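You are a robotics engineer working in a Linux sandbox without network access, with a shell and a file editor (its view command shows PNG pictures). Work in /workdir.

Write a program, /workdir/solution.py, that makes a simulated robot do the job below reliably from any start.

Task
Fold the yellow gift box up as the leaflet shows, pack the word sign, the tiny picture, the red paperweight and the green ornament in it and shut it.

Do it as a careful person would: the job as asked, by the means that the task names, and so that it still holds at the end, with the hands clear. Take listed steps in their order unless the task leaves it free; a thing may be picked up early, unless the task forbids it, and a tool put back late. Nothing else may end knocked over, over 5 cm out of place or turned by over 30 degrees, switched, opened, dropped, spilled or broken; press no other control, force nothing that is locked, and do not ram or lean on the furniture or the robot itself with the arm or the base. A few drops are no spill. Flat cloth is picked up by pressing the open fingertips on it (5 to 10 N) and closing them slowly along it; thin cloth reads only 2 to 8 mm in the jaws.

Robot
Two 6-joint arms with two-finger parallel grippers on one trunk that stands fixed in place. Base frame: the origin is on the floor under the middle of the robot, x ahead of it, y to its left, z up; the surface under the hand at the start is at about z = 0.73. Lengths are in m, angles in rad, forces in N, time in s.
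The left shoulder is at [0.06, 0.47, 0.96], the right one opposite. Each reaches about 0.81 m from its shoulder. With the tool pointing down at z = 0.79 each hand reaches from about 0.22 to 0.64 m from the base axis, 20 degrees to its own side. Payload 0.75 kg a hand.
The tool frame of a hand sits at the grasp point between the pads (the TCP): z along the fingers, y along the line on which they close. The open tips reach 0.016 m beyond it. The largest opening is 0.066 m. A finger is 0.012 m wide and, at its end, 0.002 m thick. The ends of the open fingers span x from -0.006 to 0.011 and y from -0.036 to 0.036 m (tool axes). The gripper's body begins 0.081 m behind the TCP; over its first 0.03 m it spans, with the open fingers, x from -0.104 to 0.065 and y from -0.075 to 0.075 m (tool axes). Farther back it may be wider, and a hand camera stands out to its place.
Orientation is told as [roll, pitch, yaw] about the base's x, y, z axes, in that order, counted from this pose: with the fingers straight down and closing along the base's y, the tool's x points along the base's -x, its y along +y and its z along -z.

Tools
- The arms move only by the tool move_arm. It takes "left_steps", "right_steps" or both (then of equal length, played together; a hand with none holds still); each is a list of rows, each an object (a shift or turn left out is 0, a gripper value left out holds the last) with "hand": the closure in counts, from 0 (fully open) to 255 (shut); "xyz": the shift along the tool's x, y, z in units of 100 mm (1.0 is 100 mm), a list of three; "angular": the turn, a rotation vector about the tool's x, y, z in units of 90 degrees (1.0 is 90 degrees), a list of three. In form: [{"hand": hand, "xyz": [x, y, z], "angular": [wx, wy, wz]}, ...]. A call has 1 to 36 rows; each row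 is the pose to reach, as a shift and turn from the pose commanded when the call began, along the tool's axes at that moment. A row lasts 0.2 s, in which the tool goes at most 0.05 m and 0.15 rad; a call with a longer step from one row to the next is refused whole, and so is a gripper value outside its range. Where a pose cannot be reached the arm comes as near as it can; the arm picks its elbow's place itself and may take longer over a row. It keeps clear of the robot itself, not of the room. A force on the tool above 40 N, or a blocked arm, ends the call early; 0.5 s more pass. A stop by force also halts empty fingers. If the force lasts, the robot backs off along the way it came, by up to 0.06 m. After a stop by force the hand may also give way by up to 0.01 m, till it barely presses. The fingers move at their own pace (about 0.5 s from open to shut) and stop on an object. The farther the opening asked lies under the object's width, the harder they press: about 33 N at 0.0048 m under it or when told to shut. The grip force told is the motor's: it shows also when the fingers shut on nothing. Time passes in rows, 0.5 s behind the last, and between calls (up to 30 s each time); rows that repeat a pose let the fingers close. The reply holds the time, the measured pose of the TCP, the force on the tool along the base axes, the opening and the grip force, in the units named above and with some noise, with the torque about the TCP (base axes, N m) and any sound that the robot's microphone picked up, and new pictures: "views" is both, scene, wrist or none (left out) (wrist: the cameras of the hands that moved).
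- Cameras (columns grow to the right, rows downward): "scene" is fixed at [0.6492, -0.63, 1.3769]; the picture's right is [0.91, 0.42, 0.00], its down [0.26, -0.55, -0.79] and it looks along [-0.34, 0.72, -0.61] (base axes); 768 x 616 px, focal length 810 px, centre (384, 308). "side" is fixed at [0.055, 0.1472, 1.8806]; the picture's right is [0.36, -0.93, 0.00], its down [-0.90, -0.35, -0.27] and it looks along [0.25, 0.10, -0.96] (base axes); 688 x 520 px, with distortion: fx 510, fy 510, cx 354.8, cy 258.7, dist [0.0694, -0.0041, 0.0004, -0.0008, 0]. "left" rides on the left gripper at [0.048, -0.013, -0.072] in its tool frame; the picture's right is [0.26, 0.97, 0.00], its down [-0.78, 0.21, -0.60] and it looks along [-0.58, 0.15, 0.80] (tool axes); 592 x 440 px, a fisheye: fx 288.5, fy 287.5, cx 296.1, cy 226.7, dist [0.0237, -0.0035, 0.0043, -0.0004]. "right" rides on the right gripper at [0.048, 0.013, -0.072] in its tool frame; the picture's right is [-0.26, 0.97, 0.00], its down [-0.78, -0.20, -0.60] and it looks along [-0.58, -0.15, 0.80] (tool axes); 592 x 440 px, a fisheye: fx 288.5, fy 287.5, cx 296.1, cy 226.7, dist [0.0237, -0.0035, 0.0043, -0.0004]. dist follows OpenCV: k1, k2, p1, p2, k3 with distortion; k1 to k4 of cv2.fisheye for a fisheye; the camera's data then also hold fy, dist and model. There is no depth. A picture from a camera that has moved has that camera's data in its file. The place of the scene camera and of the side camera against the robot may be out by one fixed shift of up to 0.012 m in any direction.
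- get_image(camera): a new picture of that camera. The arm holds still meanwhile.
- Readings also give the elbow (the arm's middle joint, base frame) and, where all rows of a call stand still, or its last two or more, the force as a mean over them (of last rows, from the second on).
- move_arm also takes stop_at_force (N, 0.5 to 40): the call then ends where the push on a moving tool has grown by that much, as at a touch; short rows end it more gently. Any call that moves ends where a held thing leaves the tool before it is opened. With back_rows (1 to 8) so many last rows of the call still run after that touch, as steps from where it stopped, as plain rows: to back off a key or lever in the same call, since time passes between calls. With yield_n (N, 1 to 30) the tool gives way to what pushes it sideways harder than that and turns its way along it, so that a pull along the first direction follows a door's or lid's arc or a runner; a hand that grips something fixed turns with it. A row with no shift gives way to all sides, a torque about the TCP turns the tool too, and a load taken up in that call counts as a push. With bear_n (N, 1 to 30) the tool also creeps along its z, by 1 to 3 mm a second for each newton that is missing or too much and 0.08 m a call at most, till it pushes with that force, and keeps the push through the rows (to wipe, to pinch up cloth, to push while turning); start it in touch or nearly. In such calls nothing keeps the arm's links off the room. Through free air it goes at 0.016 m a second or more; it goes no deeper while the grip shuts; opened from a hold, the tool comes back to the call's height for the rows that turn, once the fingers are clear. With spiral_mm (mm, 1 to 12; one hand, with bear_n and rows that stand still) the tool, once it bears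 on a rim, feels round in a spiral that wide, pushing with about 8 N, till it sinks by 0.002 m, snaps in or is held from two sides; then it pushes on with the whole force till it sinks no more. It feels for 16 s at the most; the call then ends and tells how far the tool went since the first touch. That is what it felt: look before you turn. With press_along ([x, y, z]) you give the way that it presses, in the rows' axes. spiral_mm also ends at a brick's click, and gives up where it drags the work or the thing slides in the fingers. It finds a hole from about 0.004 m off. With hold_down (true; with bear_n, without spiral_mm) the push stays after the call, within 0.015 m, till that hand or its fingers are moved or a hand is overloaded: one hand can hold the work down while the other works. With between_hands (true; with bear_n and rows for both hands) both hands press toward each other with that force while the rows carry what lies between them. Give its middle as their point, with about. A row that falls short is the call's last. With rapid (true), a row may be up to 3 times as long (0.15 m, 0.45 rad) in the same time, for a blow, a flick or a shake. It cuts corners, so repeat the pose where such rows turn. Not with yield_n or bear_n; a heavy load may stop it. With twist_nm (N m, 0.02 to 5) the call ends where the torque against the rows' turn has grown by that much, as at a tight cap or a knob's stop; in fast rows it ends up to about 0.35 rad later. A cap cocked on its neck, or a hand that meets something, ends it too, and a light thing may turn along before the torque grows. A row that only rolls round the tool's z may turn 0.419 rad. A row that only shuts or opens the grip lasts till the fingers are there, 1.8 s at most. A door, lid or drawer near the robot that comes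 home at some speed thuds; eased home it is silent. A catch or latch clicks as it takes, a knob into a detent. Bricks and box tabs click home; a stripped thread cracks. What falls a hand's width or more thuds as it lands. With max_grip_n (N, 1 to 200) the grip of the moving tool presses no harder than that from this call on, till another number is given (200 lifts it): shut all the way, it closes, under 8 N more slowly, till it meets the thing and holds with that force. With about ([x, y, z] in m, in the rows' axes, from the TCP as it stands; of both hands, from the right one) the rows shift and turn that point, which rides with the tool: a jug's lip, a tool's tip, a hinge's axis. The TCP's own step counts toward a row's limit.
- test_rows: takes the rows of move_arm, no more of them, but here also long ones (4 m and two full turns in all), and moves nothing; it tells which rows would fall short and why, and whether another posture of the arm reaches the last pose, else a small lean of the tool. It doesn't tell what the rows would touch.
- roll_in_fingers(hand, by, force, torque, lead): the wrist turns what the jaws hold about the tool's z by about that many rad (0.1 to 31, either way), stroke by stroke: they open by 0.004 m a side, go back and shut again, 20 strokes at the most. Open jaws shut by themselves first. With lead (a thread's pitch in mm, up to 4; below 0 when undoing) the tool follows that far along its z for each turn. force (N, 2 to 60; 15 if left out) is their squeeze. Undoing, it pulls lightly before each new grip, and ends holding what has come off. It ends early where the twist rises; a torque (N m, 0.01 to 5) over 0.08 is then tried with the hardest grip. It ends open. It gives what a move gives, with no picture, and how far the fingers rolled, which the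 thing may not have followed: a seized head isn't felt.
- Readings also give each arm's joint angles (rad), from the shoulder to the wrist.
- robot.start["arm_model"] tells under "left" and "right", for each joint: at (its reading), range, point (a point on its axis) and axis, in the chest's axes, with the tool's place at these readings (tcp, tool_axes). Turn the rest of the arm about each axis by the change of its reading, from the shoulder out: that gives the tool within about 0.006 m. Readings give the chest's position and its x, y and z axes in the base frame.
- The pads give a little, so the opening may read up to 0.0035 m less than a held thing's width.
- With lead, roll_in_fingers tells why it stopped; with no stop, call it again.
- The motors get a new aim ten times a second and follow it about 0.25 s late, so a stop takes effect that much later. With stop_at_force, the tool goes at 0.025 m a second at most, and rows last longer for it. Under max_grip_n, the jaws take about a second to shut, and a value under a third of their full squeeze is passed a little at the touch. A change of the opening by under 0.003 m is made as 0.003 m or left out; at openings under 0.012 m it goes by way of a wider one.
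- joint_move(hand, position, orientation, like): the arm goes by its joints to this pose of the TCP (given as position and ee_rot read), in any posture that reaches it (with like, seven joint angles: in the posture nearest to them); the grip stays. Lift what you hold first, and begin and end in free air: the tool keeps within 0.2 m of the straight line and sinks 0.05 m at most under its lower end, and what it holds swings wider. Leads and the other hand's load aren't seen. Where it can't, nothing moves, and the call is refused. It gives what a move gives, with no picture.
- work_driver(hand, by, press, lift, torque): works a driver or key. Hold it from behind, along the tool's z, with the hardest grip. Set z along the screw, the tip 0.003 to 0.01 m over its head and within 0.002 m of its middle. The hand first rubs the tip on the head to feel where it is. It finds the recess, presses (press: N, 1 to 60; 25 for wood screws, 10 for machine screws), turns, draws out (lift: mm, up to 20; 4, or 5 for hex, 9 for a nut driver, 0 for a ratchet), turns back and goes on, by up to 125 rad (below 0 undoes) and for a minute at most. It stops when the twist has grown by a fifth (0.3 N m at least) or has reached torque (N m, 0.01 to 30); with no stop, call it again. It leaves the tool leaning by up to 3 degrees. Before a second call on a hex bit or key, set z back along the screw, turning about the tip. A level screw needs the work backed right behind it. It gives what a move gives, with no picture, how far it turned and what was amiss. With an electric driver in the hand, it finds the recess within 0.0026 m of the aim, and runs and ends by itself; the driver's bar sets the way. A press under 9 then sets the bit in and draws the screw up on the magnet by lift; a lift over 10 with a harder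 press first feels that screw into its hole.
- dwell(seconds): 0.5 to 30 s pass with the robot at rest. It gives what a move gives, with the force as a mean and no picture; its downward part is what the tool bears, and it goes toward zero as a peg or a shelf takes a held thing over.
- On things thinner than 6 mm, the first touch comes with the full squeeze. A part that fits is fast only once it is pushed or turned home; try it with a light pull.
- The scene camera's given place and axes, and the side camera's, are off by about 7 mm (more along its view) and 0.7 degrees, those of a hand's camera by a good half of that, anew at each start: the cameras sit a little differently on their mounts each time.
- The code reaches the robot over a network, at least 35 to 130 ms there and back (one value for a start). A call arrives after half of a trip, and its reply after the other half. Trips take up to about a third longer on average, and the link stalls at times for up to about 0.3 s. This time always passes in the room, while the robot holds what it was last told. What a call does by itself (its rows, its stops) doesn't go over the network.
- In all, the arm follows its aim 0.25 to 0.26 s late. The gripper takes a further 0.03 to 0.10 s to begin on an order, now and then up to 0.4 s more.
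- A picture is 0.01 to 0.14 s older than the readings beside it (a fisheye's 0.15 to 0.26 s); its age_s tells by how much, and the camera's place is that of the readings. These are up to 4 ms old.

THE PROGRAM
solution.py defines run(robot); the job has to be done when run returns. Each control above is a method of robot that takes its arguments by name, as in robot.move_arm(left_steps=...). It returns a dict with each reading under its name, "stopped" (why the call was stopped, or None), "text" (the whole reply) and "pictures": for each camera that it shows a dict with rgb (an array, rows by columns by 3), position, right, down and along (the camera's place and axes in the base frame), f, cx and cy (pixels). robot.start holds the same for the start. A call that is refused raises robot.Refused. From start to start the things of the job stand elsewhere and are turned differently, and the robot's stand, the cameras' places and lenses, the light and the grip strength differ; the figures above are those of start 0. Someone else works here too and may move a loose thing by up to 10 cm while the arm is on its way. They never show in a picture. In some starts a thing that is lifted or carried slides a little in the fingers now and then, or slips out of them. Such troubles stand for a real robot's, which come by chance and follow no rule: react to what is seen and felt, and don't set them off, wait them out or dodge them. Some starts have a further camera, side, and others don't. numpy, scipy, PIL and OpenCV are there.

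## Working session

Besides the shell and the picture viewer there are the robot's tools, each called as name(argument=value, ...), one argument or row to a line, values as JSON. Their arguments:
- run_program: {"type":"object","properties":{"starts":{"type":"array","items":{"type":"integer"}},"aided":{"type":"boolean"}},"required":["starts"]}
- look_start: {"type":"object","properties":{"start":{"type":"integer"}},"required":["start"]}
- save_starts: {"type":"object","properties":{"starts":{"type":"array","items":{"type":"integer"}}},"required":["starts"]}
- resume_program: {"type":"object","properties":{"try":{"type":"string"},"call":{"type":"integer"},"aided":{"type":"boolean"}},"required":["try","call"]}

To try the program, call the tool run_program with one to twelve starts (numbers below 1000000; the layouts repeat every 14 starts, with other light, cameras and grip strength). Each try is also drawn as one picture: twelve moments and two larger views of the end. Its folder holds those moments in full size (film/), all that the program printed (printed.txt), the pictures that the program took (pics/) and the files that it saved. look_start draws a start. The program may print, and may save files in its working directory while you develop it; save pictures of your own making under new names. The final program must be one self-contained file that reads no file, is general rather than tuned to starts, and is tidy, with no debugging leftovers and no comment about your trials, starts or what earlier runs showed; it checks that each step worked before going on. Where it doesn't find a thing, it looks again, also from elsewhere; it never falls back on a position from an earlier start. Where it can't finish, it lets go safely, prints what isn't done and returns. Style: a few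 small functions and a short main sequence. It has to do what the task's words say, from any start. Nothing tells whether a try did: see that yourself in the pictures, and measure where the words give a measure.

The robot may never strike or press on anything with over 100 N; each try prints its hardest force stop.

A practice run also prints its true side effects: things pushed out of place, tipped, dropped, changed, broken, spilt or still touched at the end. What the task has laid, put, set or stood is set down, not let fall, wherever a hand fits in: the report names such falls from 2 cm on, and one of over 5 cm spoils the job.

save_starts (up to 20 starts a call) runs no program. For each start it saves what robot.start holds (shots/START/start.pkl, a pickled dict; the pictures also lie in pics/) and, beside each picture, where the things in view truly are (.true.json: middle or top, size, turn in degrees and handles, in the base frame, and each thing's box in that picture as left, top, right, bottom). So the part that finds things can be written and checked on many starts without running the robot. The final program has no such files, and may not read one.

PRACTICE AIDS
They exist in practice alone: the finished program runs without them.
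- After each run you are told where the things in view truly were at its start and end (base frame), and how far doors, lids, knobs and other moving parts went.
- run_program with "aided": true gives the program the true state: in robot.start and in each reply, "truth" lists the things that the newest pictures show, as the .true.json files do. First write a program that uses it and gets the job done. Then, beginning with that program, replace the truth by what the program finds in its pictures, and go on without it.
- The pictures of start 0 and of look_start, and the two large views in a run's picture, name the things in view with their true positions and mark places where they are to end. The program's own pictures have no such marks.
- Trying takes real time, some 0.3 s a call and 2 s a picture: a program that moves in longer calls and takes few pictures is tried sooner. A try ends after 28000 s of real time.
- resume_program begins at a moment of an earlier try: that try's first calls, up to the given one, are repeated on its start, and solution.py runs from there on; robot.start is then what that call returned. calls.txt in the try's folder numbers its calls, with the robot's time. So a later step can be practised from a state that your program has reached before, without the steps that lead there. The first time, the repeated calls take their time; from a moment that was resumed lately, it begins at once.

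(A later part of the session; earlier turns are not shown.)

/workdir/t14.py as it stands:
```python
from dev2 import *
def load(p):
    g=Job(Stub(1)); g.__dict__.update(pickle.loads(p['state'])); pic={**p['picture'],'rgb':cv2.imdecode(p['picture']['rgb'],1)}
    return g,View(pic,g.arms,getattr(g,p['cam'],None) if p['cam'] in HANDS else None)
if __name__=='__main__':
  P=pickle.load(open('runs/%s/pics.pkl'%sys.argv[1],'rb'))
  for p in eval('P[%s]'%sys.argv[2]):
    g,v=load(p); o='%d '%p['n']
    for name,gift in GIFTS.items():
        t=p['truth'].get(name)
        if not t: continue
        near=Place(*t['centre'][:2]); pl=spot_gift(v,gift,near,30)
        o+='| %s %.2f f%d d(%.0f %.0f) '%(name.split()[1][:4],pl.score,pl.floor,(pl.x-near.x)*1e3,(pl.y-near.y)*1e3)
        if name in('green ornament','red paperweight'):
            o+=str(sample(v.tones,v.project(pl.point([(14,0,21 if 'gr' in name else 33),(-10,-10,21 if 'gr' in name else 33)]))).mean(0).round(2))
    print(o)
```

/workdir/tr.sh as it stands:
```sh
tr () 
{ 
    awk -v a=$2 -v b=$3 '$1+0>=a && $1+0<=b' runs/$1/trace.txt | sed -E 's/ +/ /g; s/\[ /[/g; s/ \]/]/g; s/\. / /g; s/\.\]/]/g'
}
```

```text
truly, parts that move: yellow gift box left front ear turns from 90 (shut) to 0 (open) degrees: 0 at the start, -0.1 to 0 on the way, -0 at the end; yellow gift box right front ear turns from 90 (shut) to 0 (open) degrees: 0 at the start, 0 to 0.4 on the way, 0.4 at the end; yellow gift box front wall turns from 90 (shut) to 0 (open) degrees: -0 at the start, -0 to 0.8 on the way, 0.8 at the end; yellow gift box wall top turns from 90 (shut) to 0 (open) degrees: -0 at the start, -0 to -0 on the way, -0 at the end; yellow gift box left side turns from 90 (shut) to 0 (open) degrees: 0 at the start, 0 to 1.2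 on the way, 1.1 at the end; yellow gift box inner wall turns from 90 (shut) to 0 (open) degrees: 0 at the start, 0 to 0 on the way, -0 at the end; yellow gift box right side turns from 90 (shut) to 0 (open) degrees: 0 at the start, -0.1 to 0 on the way, -0 at the end; yellow gift box left back ear turns from 90 (shut) to 0 (open) degrees: 0 at the start, 0 to 0 on the way, 0 at the end
FAILED Trouble('the crease of the right side is not folded')

start 13: the program ran to its end; ended at 2381 s after 774 calls; force stops 1, the hardest at 40 N; side effects: none; picture: runs/090_start13/film.png
truly, at the start (base frame, m): yellow gift box middle [0.362, 0.204, 0.731], turned -74.0 degrees; word sign middle [0.504, -0.056, 0.75], turned -33.0 degrees; yellow gift box inside top [0.364, 0.204, 0.733], turned -74.0 degrees; tiny picture middle [0.58, -0.123, 0.748], turned -47.0 degrees; red paperweight middle [0.437, -0.131, 0.751], turned -25.0 degrees; green ornament middle [0.511, -0.19, 0.75], turned -59.0 degrees; yellow gift box right side middle [0.391, 0.103, 0.731], turned to 0.0 degrees (shut 90.0, open 0.0); yellow gift box back wall middle [0.449, 0.229, 0.731], turned to -0.0 degrees (shut 90.0, open 0.0); yellow gift box right back ear middle [0.477, 0.128, 0.731], turned to 0.0 degrees (shut 90.0, open 0.0); yellow gift box front wall middle [0.276, 0.179, 0.731], turned to -0.0 degrees (shut 90.0, open 0.0); yellow gift box right front ear middle [0.303, 0.078, 0.731], turned to 0.0 degrees (shut 90.0, open 0.0); yellow gift box wall top middle [0.254, 0.173, 0.731], turned to -0.0 degrees (shut 90.0, open 0.0); yellow gift box inner wall middle [0.232, 0.167, 0.731], turned to 0.0 degrees (shut 90.0, open 0.0); yellow gift box left side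 middle [0.334, 0.305, 0.731], turned to 0.0 degrees (shut 90.0, open 0.0); yellow gift box lid middle [0.531, 0.252, 0.731], turned to 0.0 degrees (shut 90.0, open 0.0); yellow gift box right lid wing middle [0.56, 0.161, 0.731], turned to 0.0 degrees (shut 90.0, open 0.0)
truly, at the end (base frame, m): yellow gift box middle [0.314, 0.078, 0.731], turned -42.0 degrees; word sign middle [0.287, 0.074, 0.744], turned 137.0 degrees; yellow gift box inside top [0.315, 0.08, 0.733], turned -42.0 degrees; tiny picture middle [0.311, 0.119, 0.742], turned -42.0 degrees; red paperweight middle [0.336, 0.037, 0.745], turned -132.0 degrees; green ornament middle [0.511, -0.19, 0.75], turned -59.0 degrees; yellow gift box wall top middle [0.269, 0.028, 0.771], turned to 74.6 degrees (shut 90.0, open 0.0); yellow gift box inner wall middle [0.271, 0.031, 0.753], turned to 103.9 degrees (shut 90.0, open 0.0); yellow gift box front wall middle [0.266, 0.026, 0.751], turned to 89.5 degrees (shut 90.0, open 0.0); yellow gift box right side middle [0.377, 0.021, 0.751], turned to 89.1 degrees (shut 90.0, open 0.0); yellow gift box right front ear middle [0.314, -0.013, 0.751], turned to 89.5 degrees (shut 90.0, open 0.0); yellow gift box left side middle [0.25, 0.136, 0.751], turned to 88.2 degrees (shut 90.0, open 0.0); yellow gift box right back ear middle [0.406, 0.086, 0.751], turned to 90.0 degrees (shut 90.0, open 0.0); yellow gift box left front ear middle [0.223, 0.07, 0.752], turned to 89.5 degrees (shut 90.0, open 0.0); yellow gift box left back ear middle [0.31, 0.17, 0.752], turned to 93.8 degrees (shut 90.0, open 0.0); yellow gift box back wall middle [0.374, 0.145, 0.734], turned to 6.7 degrees (shut 90.0, open 0.0)
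truly, parts that move: yellow gift box right side turns from 90 (shut) to 0 (open) degrees: 0 at the start, -0.1 to 153.8 on the way, 89.1 at the end; yellow gift box back wall turns from 90 (shut) to 0 (open) degrees: -0 at the start, -3.9 to 47.2 on the way, 6.7 at the end; yellow gift box right back ear turns from 90 (shut) to 0 (open) degrees: 0 at the start, -57 to 151.6 on the way, 90 at the end; yellow gift box front wall turns from 90 (shut) to 0 (open) degrees: -0 at the start, -0.9 to 93 on the way, 89.5 at the end; yellow gift box right front ear turns from 90 (shut) to 0 (open) degrees: 0 at the start, -57.1 to 154.5 on the way, 89.5 at the end; yellow gift box wall top turns from 90 (shut) to 0 (open) degrees: -0 at the start, -0 to 90.9 on the way, 74.6 at the end; yellow gift box inner wall turns from 90 (shut) to 0 (open) degrees: 0 at the start, 0 to 112.9 on the way, 103.9 at the end; yellow gift box left side turns from 90 (shut) to 0 (open) degrees: 0 at the start, -0.1 to 159.2 on the way, 88.2 at the end
left back ear: a hand was stopped by force
FAILED Trouble('the red paperweight is not to be seen')
```

```bash
cd /workdir; ls runs/090_start2; tail -5 runs/090_start2/printed.txt runs/090_start2/log.txt; dmesg 2>/dev/null | tail -3; python3 lg.py 090 3,4,6
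```

```text
calls.txt
film
film.png
log.txt
pics
pics.stream
printed.txt
solution.py
trace.txt
--- start 3
survey 0.287 0.107 -29.7 (0.287 0.104 -31.0 tilt 0) 1855
survey@30
prise_side RS@30 swivel@30 [ c93] w28l [LS 0/1 RS 6/7 c92]
prise_side RS@105 w28l [LS -2/-0 RS 10/12 c92]
prise_side LS@142 w26r [LS 12/13 RS 16/17 c92]
fold_side RS@178 w26r held(RS158) [RS 94/95 RFE -40/-40 RBE -41/-40 c90]
fold_side LS@207 w24l held(LS158) [LS 94/95 LFE -41/-41 LBE -40/-41 c91]
fold_ear RFE@236 carry@236 [ c82] w27r held(RS103) [RS 94/95 RFE 4/4 c89]
fold_ear RFE@277 w27r held(RFE164) [RS 82/81 RFE 98/98 c85]
fold_ear RBE@303 w25l held(RBE152) [RS 88/88 RBE 91/91 c88]
fold_ear LBE@329 w27l held(LBE164) [LS 82/82 LBE 98/99 c89]
fold_ear LFE@355 carry@355 [ c81] w12r held(LFE157) [LS 86/86 LFE 92/94 c91]
fold_front front@397 carry@397 [ c87] w20r stand_front@417 held(FW91) [FW 51/52 WT 14/18 IW 8/1 c83] latch_front@434 >> call 458 heard: click, click [FW 89/89 WT 78/79 IW 103/100 RFE 98/90 c84]
raise_lid back@475 carry@475 [ c84] w14l [BW 47/47 LID 11/11 c76]
turn_flap LW@519 w16l [BW 46/47 LID 12/11 c77] [BW 43/45 LID 11/10 LW 85/84 c82]
turn_flap RW@549 w19l [BW 45/45 LID 9/9 c75] [BW 47/46 LID 8/10 RW 83/84 c79]
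turn_flap tuck@579 carry@579 [ c77] w14l [BW 43/44 LID 12/10 c77] [BW 20/22 LID 11/9 TK 57/60 c81]
mash_wing LW@624 w18l [BW 21/23 LID 12/9 c79] [BW 6/5 LID 2/4 LW 97/97 c86]
mash_wing RW@652 w17l [BW 6/6 LID 3/4 c83] [BW 5/5 LID 4/4 RW 105/103 c84] carry@680 [ c81] wnon find_gift word sign 0.53 f9 err(2 7) in box (239 38 182) call 701 find_gift tiny picture 0.56 f9 err(3 8) in box (340 26 168) call 707 find_gift red paperweight 0.59 f9 err(3 6) in box (227 -62 100) call 713 find_gift green ornament 0.56 f9 err(3 6) in box (321 -69 53) call 719 find_gift word sign 0.55 f9 err(2 6) in box (239 37 182) call 721
move_gift word sign@721 find_gift word sign 0.47 f3 err(2 6) in box (-19 -26 178) call 742 find_gift tiny picture 0.54 f9 err(3 9) in box (340 27 168) call 744
move_gift tiny picture@744 find_gift tiny picture 0.69 f3 err(1 5) in box (-28 30 179) call 765 find_gift red paperweight 0.61 f9 err(2 6) in box (226 -62 102) call 767
move_gift red paperweight@767 find_gift red paperweight 0.33 f3 err(1 5) in box (46 -21 90) call 788 find_gift green ornament 0.56 f9 err(2 6) in box (321 -69 47) call 790
move_gift green ornament@790 find_gift green ornament 0.46 f3 err(1 6) in box (38 30 48) call 812 find_gift word sign 0.41 f3 err(2 5) in box (-19 -27 179) call 814 find_gift tiny picture 0.69 f3 err(0 6) in box (-28 29 179) call 816 find_gift red paperweight 0.33 f3 err(1 5) in box (46 -20 89) call 818 find_gift green ornament 0.46 f3 err(1 6) in box (38 30 48) call 820 [ c81]
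shut_lid lid@829 swing_lid@829 w24l [BW 5/6 LID 6/4 c84] tuck_in@864 !! hands within 9 mm at call 864 held(FW89 IW102 BW87 LID96 TK84 RW103) held(FW89 IW102 BW87 LID96 TK84 RW103) [BW 87/87 LID 95/96 TK 26/84 LBE 98/90 c75] end FW89 WT77 IW102 BW87 LID96 TK84 LS90 LFE90 LBE90 LW96 RS90 RFE90 RBE89 RW103 (0.314 0.063 -43.0 tilt 0) open 65.5 65.6
end@909
--- start 4
survey 0.307 0.159 -33.3 (0.311 0.161 -33.0 tilt 0) 1806
survey@30
prise_side RS@30 swivel@30 [ c88] w28l [LS 1/1 RS 6/6 c88]
prise_side RS@107 w28l [LS -2/-0 RS 11/12 c88]
prise_side LS@140 w26r [LS 12/12 RS 17/17 c83]
fold_side RS@175 w26r held(RS158) [RS 93/94 RFE -38/-39 RBE -39/-39 c86]
fold_side LS@204 w25l held(LS158) [LS 93/94 LFE -40/-40 LBE -40/-40 c86]
fold_ear RFE@233 carry@233 [ c78] w27r held(RFE158) [RS 83/82 RFE 95/94 c83]
fold_ear RBE@274 w25l held(RBE149) [RS 89/88 RBE 89/89 c84]
fold_ear LBE@300 w27l held(LBE144) [LS 83/83 LBE 84/86 c88]
fold_ear LFE@327 carry@327 [ c80] w17r held(LFE158) [LS 87/87 LFE 94/95 c89]
fold_front front@369 carry@369 [ c84] w21r stand_front@389 held(FW93 LFE152 RFE152) [FW 53/54 WT 14/17 IW 5/1 c82] latch_front@406 >> call 428 heard: click, click [FW 88/89 WT 91/80 IW 100/99 c79]
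raise_lid back@445 carry@445 [ c84] w15l [BW 46/47 LID 13/12 c80]
turn_flap LW@489 w16l [BW 46/47 LID 12/11 c78] [BW 43/46 LID 13/10 LW 84/84 c82]
turn_flap RW@519 w16l [BW 45/46 LID 11/10 c79] [BW 45/46 LID 9/9 RW 82/82 c81]
turn_flap tuck@549 w13l [BW 44/46 LID 10/9 c78] [BW 35/36 LID 9/9 TK 60/60 c83]
mash_wing LW@579 w17l [BW 36/36 LID 11/9 c78] [BW 5/5 LID 4/4 LW 95/94 c88]
mash_wing RW@607 w15l [BW 7/6 LID 4/4 c78] [BW 6/6 LID 3/4 RW 96/96 c83] carry@635 [ c84] wnon find_gift word sign 0.47 f9 err(-5 -6) in box (287 94 159) call 656 find_gift tiny picture 0.42 f9 err(-4 -5) in box (377 45 145) call 658 find_gift red paperweight 0.45 f9 err(-6 -4) in box (236 8 77) call 666 find_gift green ornament 0.55 f9 err(-8 -6) in box (320 -37 48) call 672 find_gift word sign 0.49 f9 err(-6 -6) in box (287 94 159) call 674
move_gift word sign@674
draw_nearer word sign@674 find_gift word sign 0.44 f9 err(-5 -6) in box (281 56 145) call 684
move_gift word sign@684 find_gift word sign 0.42 f3 err(-3 -1) in box (-18 -19 179) call 705 find_gift tiny picture 0.49 f9 err(-4 -6) in box (376 44 147) call 707
move_gift tiny picture@707 find_gift tiny picture 0.53 f3 err(-3 -0) in box (-27 30 178) call 728 find_gift red paperweight 0.44 f9 err(-5 -5) in box (237 8 77) call 730
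move_gift red paperweight@730 find_gift red paperweight 0.35 f3 err(-4 -4) in box (49 -19 88) call 761 find_gift green ornament 0.55 f9 err(-7 -6) in box (321 -36 44) call 763
move_gift green ornament@763 find_gift green ornament 0.53 f9 err(-7 -5) in box (327 24 53) call 773
move_gift green ornament@773 >> call 779 stopped in row 3 (right hand): the held thing left the tool; the commanded pose is now the measure find_gift green ornament 0.56 f9 err(-7 -6) in box (327 21 36) call 785
move_gift green ornament@785 >> call 791 stopped in row 3 (right hand): the held thing left the tool; the commanded pose is now the measure find_gift green ornament 0.57 f9 err(-7 -6) in box (330 18 36) call 797
move_gift green ornament@797 find_gift green ornament 0.38 f3 err(-3 -2) in box (38 31 50) call 818 find_gift word sign 0.43 f3 err(-2 -1) in box (-17 -19 179) call 820 find_gift tiny picture 0.53 f3 err(-3 -1) in box (-26 30 178) call 822 find_gift red paperweight 0.32 f3 err(-3 -4) in box (50 -18 88) call 834 find_gift green ornament 0.36 f3 err(-4 -2) in box (38 30 50) call 836 [ c84]
shut_lid lid@846 swing_lid@846 w23l [BW 5/6 LID 6/4 c83] tuck_in@881 !! hands within 9 mm at call 881 held(FW89 IW101 BW88 LID95 TK84) held(FW89 IW101 BW87 LID96 TK84) [BW 87/87 LID 96/96 TK 89/84 c72] end FW89 WT78 IW101 BW87 LID96 TK84 LS90 LFE90 LBE89 LW94 RS90 RFE90 RBE89 RW95 (0.317 0.072 -43.0 tilt 0) open 66.0 66.0
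end@926
--- start 6
survey 0.338 0.175 -8.9 (0.335 0.173 -9.0 tilt 0) 2011
survey@30
prise_side RS@30 swivel@30 [ c94] w28l [LS 0/0 RS 12/11 c93]
prise_side LS@105 w26r [LS 12/14 RS 16/16 c92]
fold_side LS@140 w26l held(LS156) [LS 93/94 LFE -36/-37 LBE -36/-37 c93]
fold_side RS@169 w22r held(RS159) [RS 96/95 RFE -42/-43 RBE -43/-43 c90]
fold_ear RFE@200 carry@200 [ c80] w23r held(RS134) [RS 95/95 RFE -6/-7 c88]
fold_ear RFE@245 w27r held(RFE168) [RS 82/81 RFE 101/101 c87]
fold_ear RBE@271 w25l held(RFE101 RBE154) [RS 88/88 RBE 92/92 c88]
fold_ear LBE@297 w27l held(LBE156 RFE101) [LS 82/82 LBE 93/93 c89]
fold_ear LFE@323 carry@323 [ c83] w11r held(LFE167 RFE101) [LS 86/86 LFE 99/100 c89]
fold_front front@364 carry@364 [ c86] w19r stand_front@384 held(FW93 LFE155 RFE155) [FW 53/54 WT 1/1 IW 1/1 c86] latch_front@401 >> call 418 stopped in row 1 (right hand): the held thing left the tool; the commanded pose is now the measure >> call 424 heard: click, click [FW 88/89 WT 73/78 IW 119/100 LFE 99/90 RFE 101/90 c79]
raise_lid back@441 carry@441 [ c82] w11l [BW 48/47 LID 12/13 c80]
turn_flap LW@485 w8le [BW 48/46 LID 11/12 c76] [BW 47/47 LID 9/9 LW 84/84 c85]
turn_flap RW@515 w7le [BW 47/46 LID 9/10 c75] [BW 46/45 LID 8/9 RW 83/84 c82]
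turn_flap tuck@545 w6le [BW 44/45 LID 12/10 c69] [BW 21/22 LID 12/10 TK 59/60 c82]
mash_wing LW@575 w6le [BW 24/23 LID 12/10 c70] [BW 5/5 LID 5/4 LW 90/90 c88]
mash_wing RW@603 carry@603 [ c76] w15l [BW 7/7 LID 5/5 c83] [BW 6/5 LID 2/4 RW 104/103 c84] carry@646 [ c76] wnon find_gift word sign 0.50 f9 err(5 1) in box (231 46 186) call 667 find_gift tiny picture 0.54 f9 err(6 1) in box (333 42 172) call 673 find_gift red paperweight 0.58 f9 err(5 0) in box (226 -53 106) call 679 find_gift green ornament 0.55 f9 err(5 0) in box (320 -54 49) call 685 find_gift word sign 0.52 f9 err(5 1) in box (231 47 186) call 687
move_gift word sign@687 find_gift word sign 0.50 f3 err(4 3) in box (-18 -17 180) call 708 find_gift tiny picture 0.52 f9 err(7 1) in box (334 43 172) call 710
move_gift tiny picture@710 find_gift tiny picture 0.47 f3 err(6 5) in box (-30 28 181) call 731 find_gift red paperweight 0.60 f9 err(5 1) in box (225 -53 105) call 733
move_gift red paperweight@733 find_gift red paperweight 0.35 f3 err(4 2) in box (46 -12 91) call 754 find_gift green ornament 0.55 f9 err(5 0) in box (321 -54 52) call 756
move_gift green ornament@756 find_gift green ornament 0.36 f3 err(5 2) in box (38 31 49) call 777 find_gift word sign 0.49 f3 err(4 4) in box (-19 -17 180) call 779 find_gift tiny picture 0.48 f3 err(6 5) in box (-30 28 181) call 781 find_gift red paperweight 0.35 f3 err(5 1) in box (48 -13 88) call 795 find_gift green ornament 0.36 f3 err(5 2) in box (38 31 53) call 797 [ c76]
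shut_lid lid@806 swing_lid@806 w24l [BW 9/7 LID 3/4 c83] tuck_in@833 !! hands within 10 mm at call 833 held(FW90 IW104 BW89 LID94 TK86 RW103) held(FW90 IW104 BW88 LID95 TK85 RW103) [BW 87/88 LID 95/95 TK 89/85 c76] end FW90 WT75 IW104 BW88 LID95 TK85 LS90 LFE90 LBE91 LW90 RS90 RFE90 RBE89 RW103 (0.310 0.069 -43.0 tilt 0) open 66.1 65.7
end@878tail: option used in invalid context -- 5
```

```bash
cd /workdir; tail -n 4 runs/090_start2/printed.txt; tail -n 3 runs/090_start2/log.txt; python3 lg.py 090 1,11,7 | cut -c1-260; for k in 0 8 9 13 10; do python3 lg.py 090 $k | head -n 22 | grep -v -e turn_flap -e mash_wing -e '^survey' -e gift | cut -c1-300; done
```

```text
== survey: call 30, 90 s, real 135 (moves 74 pics 35)
== prise_side right side: call 30, 90 s, real 135 (moves 74 pics 35)
== swivel : call 30, 90 s, real 135 (moves 74 pics 35)
--- start 1
survey 0.298 0.099 -46.7 (0.292 0.093 -47.0 tilt 0) 1905
survey@30
prise_side RS@30 w20l [LS 1/1 RS 1/-0 c78]
prise_side RS@65 w21l [LS -0/1 RS 1/-0 c79]
prise_side RS@101 w20l [LS 1/1 RS 1/-0 c78]
prise_side RS@137 w20l [LS 1/1 RS 0/-0 c79]
prise_side RS@170 w20l [LS 1/1 RS 2/-0 c78]
prise_side RS@205 w20l [LS 0/1 RS 2/-0 c79]
prise_side RS@242 w21l [LS 1/1 RS 2/-0 c80] FAILED Trouble('the crease of the right side is not folded') [('drive', 98), ('main', 4), ('fold_sides', 1746), ('insist', 1739)]
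--- start 11
survey 0.38 0.067 -59.6 (0.377 0.061 -60.0 tilt 0) 1838
survey@30
prise_side RS@30 w29l [LS 1/1 RS 3/-0 c92]
prise_side RS@65 w29l [LS 0/-0 RS 2/0 c92]
prise_side RS@99 w29l [LS 1/1 RS 1/-0 c93]
prise_side RS@132 w29l [LS 2/1 RS 2/-0 c90]
prise_side RS@167 w29l [LS 1/1 RS 2/-0 c92]
prise_side RS@202 w29l [LS 0/1 RS 3/-0 c92]
prise_side RS@237 w29l [LS 1/1 RS 2/-0 c92] FAILED Trouble('the crease of the right side is not folded') [('drive', 98), ('main', 4), ('fold_sides', 1746), ('insist', 1739)]
--- start 7
survey 0.358 0.199 -55.3 (0.352 0.197 -55.0 tilt 0) 1988
survey@30
prise_side RS@30 w24l [LS 1/1 RS 4/5 c94]
prise_side RS@66 w27l [LS 1/-0 RS 11/13 c94]
prise_side LS@101 w21r [LS 15/14 RS 16/17 c93]
fold_side LS@138 w19l held(LS157) [LS 93/94 LFE -38/-39 LBE -38/-39 c91]
fold_side RS@167 carry@167 [ c84] w22r held(RS159) [RS 94/95 RFE -42/-42 RBE -38/-42 c87]
fold_ear RFE@213 carry@213 [ c81] w16r held(RFE158) [RS 87/87 RFE 94/94 c85]
fold_ear RBE@256 carry@256 [ c85] w25l held(RBE157) [RS 87/87 RBE 94/94 c87]
fold_ear LBE@297 w27l >> call 306 stopped in row 17 (left hand): the force on the tool passed its limit at 41 N (the readings are fr !!a hand was stopped by force [('fold_ear', 1304), ('bear', 339), ( [LS 95/94 LBE 2/3 c85]
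fold_ear LBE@319 carry@319 [ c87] w27l held(LBE158) [LS 81/81 LBE 94/94 c86]
fold_ear LFE@361 !!there is no place where both hands reach the box [('fold_ear', 12 [LS 80/81 LFE -38/-38 c87]
fold_ear LFE@367 !!there is no place where both hands reach the box [('fold_ear', 12 [LS 81/81 LFE -37/-38 c87]
fold_ear LFE@373 !!there is no place where both hands reach the box [('fold_ear', 12 [LS 81/81 LFE -38/-38 c87]
fold_ear LFE@379 !!there is no place where both hands reach the box [('fold_ear', 12 [LS 81/81 LFE -38/-38 c88]
fold_ear LFE@385 !!there is no place where both hands reach the box [('fold_ear', 12 [LS 82/81 LFE -38/-38 c86]
fold_ear LFE@391 !!there is no place where both hands reach the box [('fold_ear', 12 [LS 81/81 LFE -38/-38 c87]
fold_ear LFE@397 !!there is no place where both hands reach the box [('fold_ear', 12 [LS 81/81 LFE -38/-38 c87] FAILED Trouble('the crease of the left front ear is not folded') [('drive', 98), ('main', 4), ('fold_ears', 1753), ('insist', 1739)]
--- start 0
prise_side RS@30 swivel@30 [ c91] w28l [LS 0/0 RS 12/11 c90]
prise_side LS@103 w25r [LS 13/13 RS 17/16 c89]
fold_side LS@139 w25l held(LS155) [LS 92/92 LFE -33/-33 LBE -33/-33 c91]
fold_side RS@168 w22r held(RS159) [RS 96/95 RFE -41/-41 RBE -42/-41 c90]
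fold_ear RFE@199 carry@199 [ c82] w17r held(RFE153) [RS 87/87 RFE 91/92 c86]
fold_ear RBE@240 w25l held(RBE154) [RS 87/88 RBE 92/92 c86]
fold_ear LBE@266 w27l held(LBE145) [LS 84/84 LBE 87/86 c87]
fold_ear LFE@293 carry@293 [ c83] w13r held(LFE158) [LS 87/86 LFE 94/94 c90]
fold_front front@334 carry@334 [ c83] w20r stand_front@354 held(FW92 LFE110 RFE110) [FW 54/53 WT 5/5 IW -0/1 c85] latch_front@371 >> call 393 heard: click, click [FW 91/89 WT 67/79 IW 100/100 c82]
raise_lid back@410 carry@410 [ c81] w14l [BW 47/47 LID 13/13 c82]
--- start 8
prise_side RS@30 w28l [LS -1/1 RS 10/7 c91]
prise_side LS@67 w29r [LS 15/14 RS 14/11 c91]
fold_side LS@100 w26l held(LS158) [LS 95/94 LFE -42/-40 LBE -40/-40 c90]
fold_side RS@129 w24r held(RS154) [RS 92/92 RFE -33/-32 RBE -27/-32 c84]
fold_ear RFE@160 carry@160 [LS 95/88 c80] w23r held(RFE154) [LS 95/88 RS 84/83 RFE 92/92 c79]
fold_ear RBE@207 w25l held(RBE149) [LS 95/88 RS 87/86 RBE 90/89 c82]
fold_ear LBE@233 w27l held(LBE142) [LS 86/85 LBE 86/85 c87]
fold_ear LFE@260 carry@260 [ c84] w16r held(LFE160) [LS 87/87 LFE 95/96 c91]
fold_front front@302 carry@302 [ c85] w12r stand_front@322 held(FW93 LFE144 RFE144) [FW 56/53 WT 10/19 IW 5/1 c84] latch_front@339 >> call 361 heard: click, click [FW 83/89 WT 127/80 IW 56/99 c79]
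raise_lid back@378 carry@378 [ c79] w14l [BW 46/47 LID 12/11 c77]
--- start 9
prise_side RS@30 swivel@30 [ c94] w28l [LS 0/1 RS 8/8 c94]
prise_side RS@104 w28l [LS -0/-0 RS 14/13 c94]
prise_side LS@142 w28r [LS 14/15 RS 18/17 c94]
fold_side LS@177 w26l held(LS158) [LS 93/94 LFE -38/-39 LBE -38/-39 c90]
fold_side RS@206 carry@206 [ c89] w22r held(RS159) [RS 95/95 RFE -40/-42 RBE -40/-42 c85]
fold_ear RFE@252 carry@252 [ c79] w27r held(RS112) [RS 95/95 RFE 1/1 c87]
fold_ear RFE@293 w27r held(RFE168) [RS 82/81 RFE 100/101 c85]
fold_ear RBE@319 w25l held(RFE101 RBE152) [RS 87/88 RBE 91/91 c88]
fold_ear LBE@345 w27l held(LBE164 RFE101) [LS 81/81 LBE 99/98 c88]
fold_ear LFE@371 carry@371 [ c79] w17r held(LFE158) [LS 85/86 LFE 92/94 c91]
fold_front front@413 carry@413 [ c83] w19r stand_front@433 held(FW92 LFE111 RFE111) [FW 55/53 WT 0/6 IW 2/1 c85] latch_front@450 [FW 89/89 WT 73/76 IW 80/102 RFE 100/90 c80]
raise_lid back@495 carry@495 [ c81] w13l [BW 48/47 LID 11/12 c80]
--- start 13
prise_side RS@30 w27l [LS -0/1 RS 10/11 c92]
prise_side LS@68 w26r [LS 12/13 RS 15/15 c91]
fold_side RS@103 swivel@103 [ c86] w18r held(RS154) [RS 92/92 RFE -30/-31 RBE -32/-31 c91]
fold_side LS@174 w21l held(LS159) [LS 94/95 LFE -42/-43 LBE -42/-43 c89]
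fold_ear RFE@203 carry@203 [ c87] w23r held(RFE154) [RS 84/83 RFE 92/92 c86]
fold_ear RBE@248 w25l held(RBE152) [RS 87/86 RBE 90/91 c89]
fold_ear LBE@274 w27l >> call 283 stopped in row 17 (left hand): the force on the tool passed its limit at 40 N (the readings are fr !!a hand was stopped by force [('fold_ear', 1304), ('bear', 339), ( [LS 85/85 LBE 4/4 RFE 92/79 c83]
fold_ear LBE@296 carry@296 [RFE 92/79 c80] w27l held(LBE158) [LS 82/82 LBE 94/94 RFE 92/79 c86]
fold_ear LFE@338 carry@338 [RFE 92/79 c75] w12r held(LFE157) [LS 87/86 LFE 93/94 RFE 92/79 c81]
fold_front front@379 carry@379 [RFE 92/79 c76] w19r stand_front@399 held(FW93 LFE156 RFE130) [FW 54/54 WT 12/21 IW 11/3 c85] latch_front@416 >> call 438 heard: click, click [FW 83/89 WT 124/78 IW 60/101 c78]
raise_lid back@455 carry@455 [ c80] w11l [BW 46/47 LID 13/13 c79]
--- start 10
prise_side RS@30 w28l [LS 1/1 RS -1/0 c93]
prise_side RS@67 w28l [LS 1/1 RS 2/3 c93]
prise_side RS@104 w28l [LS 0/0 RS 14/12 c92]
prise_side LS@139 swivel@139 [ c92] swivel@177 [ c92] swivel@217 [ c92] w22r [LS 13/12 RS 16/17 c93]
fold_side LS@290 w25l held(LS156) [LS 94/94 LFE -37/-37 LBE -35/-37 c91]
fold_side RS@319 carry@319 [ c85] w25r held(RS159) [RS 94/95 RFE -40/-41 RBE -41/-41 c88]
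fold_ear RFE@363 carry@363 [ c79] w27r held(RS107) [RS 95/95 RFE 4/4 c89]
fold_ear RFE@404 w27r held(RFE163) [RS 82/81 RFE 97/98 c87]
fold_ear RBE@430 w25l held(RBE151) [RS 88/88 RBE 90/90 c87]
fold_ear LBE@456 w27l held(LBE145) [LS 83/83 LBE 87/86 c88]
fold_ear LFE@483 carry@483 [ c86] w20r held(LFE166) [LS 85/84 LFE 98/100 c91]
fold_front front@525 carry@525 [ c85] w21r stand_front@545 held(FW92 LFE113 RFE113) [FW 53/52 WT 4/8 IW 5/1 c86] latch_front@562 >> call 584 heard: click, click [FW 84/89 WT 122/78 IW 60/100 LFE 98/90 RFE 97/90 c78]
raise_lid back@601 carry@601 [ c82] w12l [BW 46/47 LID 12/12 c77]
```

```bash
cd /workdir; cat runs/090_start2/printed.txt | tail -n 3; python3 lg.py 090 0,8,9,13,10 mash_wing | sed 's/find_gift //g; s/err([^)]*) //g; s/in box //g; s/ call \([0-9]*\)/#\1/g; s/word sign/SIGN/g; s/tiny picture/PIC/g; s/red paperweight/PW/g; s/green ornament/ORN/g' | cut -c1-420
```

```text
--- start 0
mash_wing LW@559 w13l [BW 25/23 LID 9/11 c75] [BW 5/5 LID 4/4 LW 93/93 c85]
mash_wing RW@587 w9le [BW 9/6 LID 2/4 c83] [BW 5/5 LID 4/4 RW 104/103 c87] carry@615 [ c73] wnon SIGN 0.49 f9 (224 48 190)#636 PIC 0.52 f9 (327 51 177)#642 PW 0.55 f9 (269 -9 110)#644 ORN 0.53 f9 (322 -45 49)#650 SIGN 0.51 f9 (225 48 190)#652
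move_gift SIGN@652 SIGN 0.34 f9 (-6 -28 177)#673 PIC 0.51 f9 (328 53 177)#675
move_gift PIC@675 PIC 0.36 f0 (-17 47 148)#702
move_gift PIC@702 PIC 0.37 f0 (-16 47 148)#714
move_gift PIC@714 PIC 0.36 f0 (-17 47 148)#726
move_gift PIC@726 PIC 0.37 f0 (-17 47 148)#738
move_gift PIC@738 PIC 0.37 f0 (-17 48 148)#750
move_gift PIC@750 PIC 0.37 f0 (-17 47 148)#762
move_gift PIC@762 PIC 0.36 f0 (-17 47 150)#774
move_gift PIC@774 PIC 0.35 f0 (-17 47 148)#786 FAILED Trouble('the PIC is not in the box') [('drive', 98), ('main', 4), ('pack', 1601)]
--- start 8
mash_wing LW@512 w23l [BW 29/25 LID 5/8 c74] [BW 6/6 LID 2/4 LW 95/94 c85]
mash_wing RW@540 carry@540 [ c82] w14l [BW 7/6 LID 4/4 c85] [BW 6/5 LID 2/4 RW 103/103 c84] carry@583 [ c69] wnon SIGN 0.41 f9 (249 54 169)#604 PIC 0.52 f9 (346 22 156)#610 PW 0.42 f9 (216 -40 90)#616 ORN 0.49 f9 (307 -67 53)#622 SIGN 0.43 f9 (249 54 169)#624
move_gift SIGN@624 SIGN 0.42 f3 (-21 -22 175)#645 PIC 0.49 f9 (346 23 155)#647
move_gift PIC@647 PIC 0.60 f3 (-30 28 181)#668 PW 0.45 f9 (216 -39 90)#670
move_gift PW@670 >>#686 stopped in row 9 (right hand): the force on the tool passed its limit at 40 N (the readings are fr !!a hand was stopped by force [('move_gift', 1584), ('go', 332), (' FAILED Trouble('a hand was stopped by force') [('drive', 98), ('main', 4), ('pack', 1602), ('w', 72), ('move_g
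--- start 9
mash_wing LW@644 w11l [BW 24/22 LID 9/10 c76] [BW 5/6 LID 4/4 LW 92/92 c86]
mash_wing RW@672 w11l [IW 99/107 BW 8/7 LID 5/4 c82] [WT 80/73 BW 6/6 LID 4/4 RW 105/103 c84] carry@700 [WT 80/70 IW 99/108 c75] wnon SIGN 0.38 f9 (255 74 180)#721 PIC 0.44 f9 (356 61 166)#727 PW 0.40 f9 (237 -20 98)#733 ORN 0.41 f9 (331 -33 47)#739 SIGN 0.41 f9 (255 74 179)#741
move_gift SIGN@741 >>#757 stopped in row 9 (right hand): the force on the tool passed its limit at 40 N (the readings are fr !!a hand was stopped by force [('move_gift', 1584), ('go', 332), (' FAILED Trouble('a hand was stopped by force') [('drive', 98), ('main', 4), ('pack', 1602), ('w', 72), ('move_g
--- start 13
mash_wing LW@589 w5le [BW 21/22 LID 11/10 c79] [BW 4/5 LID 5/4 LW 93/94 c86]
mash_wing RW@617 carry@617 [ c78] w15l [BW 8/7 LID 4/4 c85] [BW 5/5 LID 4/4 RW 104/103 c86] carry@660 [ c70] wnon SIGN 0.45 f9 (233 24 189)#681 PIC 0.48 f9 (335 24 175)#687 PW 0.52 f9 (233 -74 108)#693 ORN 0.56 f9 (328 -70 49)#695 SIGN 0.48 f9 (233 24 189)#697
move_gift SIGN@697 SIGN 0.45 f3 (-18 -20 178)#718 PIC 0.46 f9 (336 25 175)#720
move_gift PIC@720 PIC 0.58 f3 (-29 29 179)#741 PW 0.55 f9 (233 -74 107)#743
move_gift PW@743 FAILED Trouble('the PW is not to be seen') [('drive', 98), ('main', 4), ('pack', 1597), ('w', 64), ('find_gift', 1552)]
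--- start 10
mash_wing LW@735 w7le [BW 21/22 LID 12/10 c80] [BW 4/5 LID 5/4 LW 94/94 c88]
mash_wing RW@763 carry@763 [ c70] w13l [BW 9/7 LID 3/5 c82] [BW 4/5 LID 4/4 RW 103/103 c84] carry@806 [ c71] wnon SIGN 0.32 f9 (322 95 168)#823 PIC 0.54 f9 (398 62 153)#829 PW 0.63 f9 (266 7 86)#835 ORN 0.60 f9 (355 -25 50)#841 SIGN 0.53 f9 (303 99 166)#843
move_gift SIGN@843
draw_nearer SIGN@843 SIGN 0.49 f9 (295 62 153)#853
move_gift SIGN@853 SIGN 0.50 f3 (-20 -19 180)#874 PIC 0.54 f9 (398 62 153)#876
move_gift PIC@876 PIC 0.63 f3 (-27 30 180)#897 PW 0.65 f9 (266 8 86)#899
move_gift PW@899 PW 0.40 f3 (46 -17 91)#920 ORN 0.60 f9 (355 -25 53)#922
move_gift ORN@922 ORN 0.45 f3 (37 32 42)#943 SIGN 0.48 f3 (-20 -19 179)#945 PIC 0.65 f3 (-27 30 181)#947 PW 0.35 f3 (46 -17 91)#949 ORN 0.46 f3 (37 32 49)#951 [ c69]
shut_lid lid@960 swing_lid@960 w24l [IW 99/107 BW 7/6 LID 4/4 c84] tuck_in@992 !! hands within 9 mm at#992 held(BW53 LID41 TK57 RW103) held(BW46 LID36 TK55 RW103) FAILED Trouble('the box is not to be made out') [('drive', 98), ('main', 4), ('shut', 1771), ('attempt', 1731), ('observe', 58), ('observe', 1025)]
```

```bash
cd /workdir; . ./tr.sh; tr 090_start0 653 672; echo; tr 090_start9 746 760; echo; tr 090_start8 675 688; sed -n 1578,1586p box.py
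```

```text
653 r r24 [231.3 25.4 77.3] [223.1 71.3 88.9] F [-1 -10 1] o 48.1 g 0.1 miss [1.5 1.1 2]
655 r r10 [230.3 24.2 16.7] [222.1 70.1 28.4] F [1 4 3] o 48.1 g 0.0 miss [0.5 -0.2 1.5]
656 r r4 [229 25.4 12.9] [220.8 71.3 24.9] F [-1 -13 4] o 48.1 g 0.2 miss [-0.8 1 2.8]
657 r r6 [226.4 39.7 19.1] [222.8 59.8 24.4] F [-1 -9 5] o 21.1 g 32.2 miss [-0.9 2.4 5.7]
658 r r4 [226 40.9 57.8] [223.1 56.8 61.9] F [-0 1 -5] o 16.7 g 30.5 miss [-1 1.6 0.8]
659 r r7 [191.7 34.9 57.2] [195.7 50.6 61.3] F [0 20 -3] o 16.7 g 30.0 miss [0.1 -0.5 0.9]
660 r r7 [156.2 31.9 59.6] [166.5 44.6 62.8] F [-1 8 -1] o 16.7 g 30.2 miss [-0.4 0.3 3.4]
661 r r7 [122.9 24.7 52.5] [137.7 32.3 53.9] F [0 -16 1] o 16.7 g 30.2 miss [0.2 -2.3 -4]
662 r r7 [91.8 21.9 55.8] [108.4 23.1 55.4] F [-2 22 -4] o 16.7 g 30.6 miss [1.5 -0.1 -1.2]
663 r r7 [60.3 15.1 58.6] [75.9 9.6 56.8] F [-2 23 -3] o 16.7 g 30.2 miss [0.4 -0.3 1.4]
664 r r7 [31.8 6.3 54] [43.9 -5 51.9] F [-0 -1 2] o 16.7 g 30.8 miss [0.6 -0.5 -2.9]
665 r r7 [22.5 -1 53.3] [28.7 -16.5 51.9] F [-1 24 -5] o 16.7 g 30.2 miss [18 3 -2.8]
666 r r6 [14.4 -7 58.1] [13.5 -23.7 58] F [4 11 -3] o 16.7 g 30.0 miss [35.5 10.5 3]
667 r r7 [-0.9 -14.2 20.6] [-1.4 -30.9 20.7] F [7 -18 3] o 16.7 g 30.2 miss [20.4 3.5 -5.4]
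668 r r6 [-4.1 -10.8 11.6] [-4.5 -27.5 11.5] F [7 -12 7] o 16.7 g 30.2 miss [17.4 6.7 4.5]
669 r r5 [-7.7 -2.4 8.4] [-8.4 -37.2 8.2] F [4 -17 4] o 34.8 g 0.0 miss [-3.6 -0.6 -2.3]
670 r r1 [-9.4 -2.6 6.1] [-9.9 -37.4 5.9] F [5 -17 4] o 34.8 g 0.1 miss [-1.6 -0.2 -2.3]
671 r r8 [-11.5 -2.6 89.6] [-12 -37.4 89.3] F [-0 -0 -6] o 34.8 g 0.1 miss [-3.6 -0.2 1.2]
672 r r25 [-39.5 -76.3 101.2] [22.5 -54.7 101.3] F [-3 13 -4] o 65.6 g 0.1 miss [-1.4 0.1 -2.5]

746 r r6 [254.2 63.4 15.6] [254.3 84.6 23] F [-1 -4 3] o 22.4 g 32.8 miss [-1.4 1.1 1.1]
747 r r5 [254 65.1 57.5] [254.2 81 63] F [-0 6 -6] o 16.8 g 33.2 miss [-1.5 0.2 -0.9]
748 r r7 [215.9 59.3 56.3] [222.5 73.4 61.5] F [-0 27 -4] o 16.5 g 32.5 miss [0.4 -0.8 -1.3]
749 r r6 [177.4 53.1 56.8] [189.4 63.8 60.6] F [-1 24 -4] o 16.5 g 32.7 miss [1 -1.1 -0.6]
750 r r6 [138.6 44.9 56.7] [154 50.5 58.5] F [0 1 -5] o 16.5 g 32.6 miss [-0.1 -2.3 -0.9]
751 r r6 [104.1 37.8 56.8] [120.6 37.2 56.5] F [-2 25 -4] o 16.5 g 33.1 miss [1.4 -1 -1.1]
752 r r6 [71 27.5 57.4] [86.1 20.9 55.7] F [-4 20 -4] o 16.5 g 33.0 miss [2.2 -0.9 -0.5]
753 r r6 [44 16.7 56.6] [55.4 4.9 54.3] F [-3 23 -5] o 16.5 g 33.2 miss [7.1 0.9 -0.8]
754 r r6 [8.3 -0.2 56.4] [14.4 -15.5 54.8] F [-3 11 -4] o 16.5 g 32.1 miss [1.5 -0.6 -0.1]
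755 r r6 [-18.8 -17.6 55] [-18.9 -34.4 55] F [-5 14 -4] o 16.8 g 32.9 miss [2.8 0 -0]
756 r r5 [-22.1 -10.9 51.6] [-22.2 -27.7 51.1] F [7 -19 25] o 16.8 g 32.8 miss [-0.1 6.2 25.2]
757 r r10 [-24.4 -4 52.6] [-24.7 -20.5 51.6] F [2 -7 1] o 16.5 g 33.1 miss [-2.4 12.8 44.9]
758 r r5 [-24.9 7.1 53.2] [-25.5 -27.5 50.8] F [-2 7 2] o 34.7 g 0.1 miss [-0.6 1.8 0.9]
759 r r1 [-25.2 8.8 52.9] [-25.9 -25.8 50.3] F [-4 9 1] o 34.7 g 0.1 miss [-0.3 1.6 -0.4]
760 r r8 [-23.3 8.4 137.7] [-24 -26.1 134.7] F [-3 11 -3] o 34.7 g 0.0 miss [1.5 1 4.2]

675 r r6 [200.3 -36.8 13.3] [234.3 -36.8 13.4] F [2 16 -4] o 34.0 g 33.0 miss [1 2 1.4]
676 r r5 [199.9 -38.1 53.3] [233.9 -38.1 53.3] F [0 1 -7] o 34.0 g 32.9 miss [0.6 0.7 -1.7]
677 r r4 [179.1 -34.8 54.4] [212.5 -28.4 54.4] F [-1 -14 1] o 34.0 g 33.5 miss [-0.1 1.3 -0.6]
678 r r5 [161.3 -33.2 55.1] [192.8 -20.3 55.1] F [0 -5 2] o 34.0 g 33.5 miss [2 1.3 0.1]
679 r r4 [141.5 -32.7 55] [169.9 -14 55] F [1 -17 0] o 34.0 g 33.1 miss [1.8 0.8 -0]
680 r r5 [122 -31.6 55.6] [146.2 -7.7 55.7] F [-0 -8 1] o 34.0 g 32.9 miss [1.6 1.6 0.7]
681 r r5 [103.1 -32.6 54.2] [122.2 -4.5 54.4] F [2 -17 1] o 34.0 g 32.6 miss [1.8 0.9 -0.7]
682 r r5 [83.4 -31.6 55.2] [96.4 -0.1 55.3] F [-0 3 2] o 34.0 g 32.9 miss [0.9 2.7 0.3]
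683 r r4 [66.8 -33.4 54.2] [73.7 -0.1 54.3] F [3 -20 1] o 34.0 g 32.8 miss [3.2 2 -0.7]
684 r r5 [47.8 -35.6 54.6] [48.2 -1.6 54.7] F [5 -19 1] o 34.0 g 32.4 miss [3 1.4 -0.4]
685 r r5 [46.7 -30.4 43.4] [46.8 3.5 44.4] F [-0 3 21] o 34.0 g 32.2 miss [1.8 6.1 17.9]
686 r r9 [44.5 -25.2 43.2] [44.5 8.8 45] F [-5 18 3] o 34.0 g 32.7 miss [-0.3 11 37.1]
687 r r5 [44.7 -30.7 39.2] [44.8 14.4 41.8] F [-2 12 4] o 45.2 g 0.0 miss [0.3 -0 -2.6]
688 r r1 [44.7 -30.5 39.2] [44.8 14.6 41.9] F [-1 4 6] o 45.2 g 0.2 miss [0 0.1 0]
        for T in [moved(T, Z * 1000 * (height - T[2, 3])) for T, height in zip(route, np.linspace(*high, 9)[:, 2, 3])]:
            if job.slipped or arm.opening < gift.width / 2:
                return
            job.go(arm, T, step=20, rest=0, free=False)
            job.gifts[name] = Place(*T[:2, 3])
        job.go(arm, moved(put, Z * 20))
        job.go(arm, moved(put, Z), step=5)
        job.gifts[name] = slot
    finally:
```

```bash
cd /workdir; cat src/p5.py; cat t18.py t16.py | head -60; ls runs/090_start0/pics | tail -n 30 | tr '\n' ' '
```

```text
# ---------------------------------------------------------------- seeing the gifts

Gift = namedtuple('Gift', 'length width height symmetry slot parts')
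TONES = dict(red=(0.77, -0.09, -0.98), green=(-0.44, -0.37, -0.39), blue=(-0.18, 0.26, -0.59), white=(0.05, -0.08, -0.15),
             brown=(0.21, -0.15, -0.97), black=(-0.1, -0.13, -0.88), tan=(0.22, -0.33, -0.44), shade=(0.22, -0.31, -0.81))
BOARD = 9.0


def lump(colour, x, y, foot, top, low, high, corners=4):
    """A part of a gift: its colour and its corners, from its half sizes at the foot and at the top."""
    angles = np.arange(0.5, corners) * 360 / corners
    ring = np.c_[cos(angles), sin(angles)] / cos(180 / corners)
    return colour, np.vstack([np.insert(ring * size + (x, y), 2, z, 1) for size, z in ((foot, low), (top, high))])


GIFTS = {
    'word sign': Gift(84, 26, 22, 180, (-21, -26), [lump('brown', 0, 0, (42, 13), (42, 13), 0, 12)]
                      + [lump('white', x, 0, 9, 6.5, 12, 22) for x in (-28.5, -9.5, 9.5, 28.5)]),
    'tiny picture': Gift(52, 52, 19, 180, (-30, 26), [lump('tan', 0, 0, 26, 26, 0, 19), lump('shade', 0, 0, 21, 21, 18, 19)]
                         + [lump('white' if x == y else 'blue', x, y, 8, 6.5, 10, 16) for x, y in product((-9.5, 9.5), repeat=2)]),
    'red paperweight': Gift(36, 36, 24, 90, (45, -20), [lump('red', 0, 0, 18, 13.5, 0, 24)]),
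    'green ornament': Gift(46, 46, 22, 15, (36, 30), [lump('green', 0, 0, 23, 23, 0, 12, 24), lump('black', 0, 0, 9, 6.5, 12, 22)])}


class Place(Frame):
    """Where a gift stands, how high (mm) its foot is, and how well a picture bore that out, from 0 to 1."""

    def __init__(self, x, y, yaw=0, floor=BOARD, score=0):
        super().__init__(x, y, yaw)
        self.floor, self.score = floor, score

    def solid(self, gift):
        """Points on the edges and faces of the gift."""
        return self.point(np.vstack([np.linspace(a, b, 12) for _, corners in gift.parts for a, b in product(corners[::1 + len(corners) // 24], repeat=2)])
                          + Z * self.floor)


def stencil(gift, yaw, eye, cell, half):
    """The gift as it is seen from the eye (mm from its foot): 1 around it, and from 2 on its colours."""
    colours, labels = list(dict(gift.parts)), np.zeros((2 * half + 1,) * 2, np.uint8)
    for colour, corners in gift.parts:
        corners = corners @ turn(Z, yaw).T
        corners = eye + (corners - eye) * (15 - eye[2]) / (corners[:, 2:] - eye[2])
        labels[painted(labels.shape, [convex(corners[:, :2] / cell + half)]) > 0] = 2 + colours.index(colour)
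    return labels + ((cv2.distanceTransform(np.uint8(labels == 0), cv2.DIST_L2, 3) * cell <= 6) & (labels == 0))


def match(view, gift, near, reach, cell, yaws):
    """The place within reach (mm) of another where the gift best explains the view, and the tone around it."""
    frame, half, weights = Frame(near.x, near.y, 0), int(64 / cell), (1, 1, 0.25)
    steps = np.arange(-half - int(reach / cell), half + int(reach / cell) + 1) * cell
    grid = frame.point(np.stack(np.broadcast_arrays(steps, steps[:, None], near.floor + 15), -1))
    uv = view.project(grid)
    shown = sample(view.clear, uv) > 0.5
    tones = sample(view.tones, uv) * shown[..., None]
    image, best = np.float32(np.dstack([tones, tones ** 2 @ weights, shown])), (Place(near.x, near.y), np.zeros(3))
    expected = np.array([TONES[colour] for colour in dict(gift.parts)])[:, None, None]
    for yaw in yaws:
        labels = stencil(gift, yaw, frame.local(view.camera()[:3, 3]) - Z * near.floor, cell, half)
        sums = np.array([cv2.filter2D(image, -1, np.float32(labels == k))[half:-half, half:-half] for k in range(1, len(expected) + 2)])
        counts, whole = sums[..., 4] + 1, sums.sum(0)
        means, size = sums[..., :3] / counts[..., None], counts.sum(0)
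        plain = whole[..., :3] ** 2 @ weights / size
        explained = ((means ** 2 @ weights * counts).sum(0) - plain) / (whole[..., 3] - plain + 0.02 * size)
        off = np.min([(((means[1:] - expected * depth) / (0.45, 0.45, 1.2)) ** 2).sum(-1).mean(0) for depth in (1, 0.6)], 0)
        score = explained * np.exp(-off / 2) * np.minimum(1, size / np.count_nonzero(labels) / 0.8)
        at = np.unravel_index(score.argmax(), score.shape)
        if score[at] > best[0].score:
            best = Place(*grid[half:, half:][at][:2], yaw, near.floor, score[at]), means[0][at]
    return best


def spot_gift(view, gift, near, reach):
    """Finds a gift within reach (mm) of a place. The tone around it tells whether it stands on card, wood or the board."""
    place, (_, blue, light) = match(view, gift, near, reach, 2, range(0, gift.symmetry, 15))
    place.floor = CARD if blue < -0.42 else 0 if light > -0.35 else BOARD
    for reach, cell, step in ((12, 1, 4), (4, 0.5, 1.5)):
        place = match(view, gift, place, reach, cell, place.yaw + step * np.arange(-2, 3))[0]
    return place


from dev2 import *
def restore(run,n):
    L=[l for l in pickle.load(open('runs/%s/log.pkl'%run,'rb')) if l['n']<=n]; g=Job(Stub(1)); g.__dict__.update(pickle.loads(L[-1]['state'])); g.table,g.around=[l for l in L if l.get('table')][-1]['table']; return g,L[-1]
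if __name__=='__main__':
    job,l=restore('079_start2',9999); print(l['tag'],job.box.x,job.box.y,job.box.yaw,{k:(round(p.x,3),round(p.y,3),round(p.yaw)) for k,p in job.gifts.items()})
    name='tiny picture'; gift,box=GIFTS[name],job.box; slot = Place(*box.point((*gift.slot, 0))[:2], box.yaw, CARD)
    things = cloud(box.standing(), *job.table.tall, *[place.solid(GIFTS[other]) for other, place in job.gifts.items() if other != name])
    for what,place,op in (('take',job.gifts[name],66),('put',slot,59)):
      for spin in (0,90,180,270):
        o=''
        for pitch in (-40,-30,-20,-10,0,10,20,30,40):
            best=(-99,0,0)
            for roll in (0,8,-8,16,-16,23,-23,30,-30):
                T=gripping(place,spin,pitch,roll,op); h,room=job.right.sweep([T,moved(T,Z*60)],op)
                if room>0:
                    w=min(room,20,3*distance(things,h))-abs(roll)/3
                    if w>best[0]: best=(w,roll,room)
            o+=' %9s'%('%.0f/%d/%.0f'%best if best[0]>-99 else '-')
        print(what,'%3d'%spin,o)
from t14 import *
def dots(v,box):
    im=v.picture['rgb'][:,:,::-1].copy(); im[v.clear<.5]//=2
    for p in v.edges(box)[1]: cv2.circle(im,tuple((p*8).round().astype(int).tolist()),6,(255,0,0),-1,cv2.LINE_AA,3)
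    return im
def views_before(run,n,k=2):
    P=[p for p in pickle.load(open('runs/%s/pics.pkl'%run,'rb')) if p['n']<=n and p['cam'] in HANDS][-k:]
    L=[load(p) for p in P]; return L[-1][0],[v for g,v in L],P[-1]['truth']
def seen_box(run,n):
    return pickle.loads([l for l in pickle.load(open('runs/%s/log.pkl'%run,'rb')) if l['n']<=n][-1]['state'])['box']
if __name__=='__main__':
    rows=[]
    for n in (392,455):
        g,V,t=views_before('079_start2',n); b=seen_box('079_start2',n)
        print(n,[(a,round(agreement(b.bent({'left front ear':a}),V))) for a in range(-84,110,10)])
        rows.append(np.hstack([dots(v,b.bent({'left front ear':-64})) for v in V]))
    cv2.imwrite('pics/m.png',np.vstack(rows))
817_left.json 817_left.png 820_right.json 820_right.png 822_right.json 822_right.png 824_right.json 824_right.png 826_right.json 826_right.png 829_left.json 829_left.png 833_right.json 833_right.png 835_right.json 835_right.png 837_right.json 837_right.png 839_right.json 839_right.png 842_left.json 842_left.png 845_right.json 845_right.png 847_right.json 847_right.png 849_right.json 849_right.png 851_right.json 851_right.png 
```

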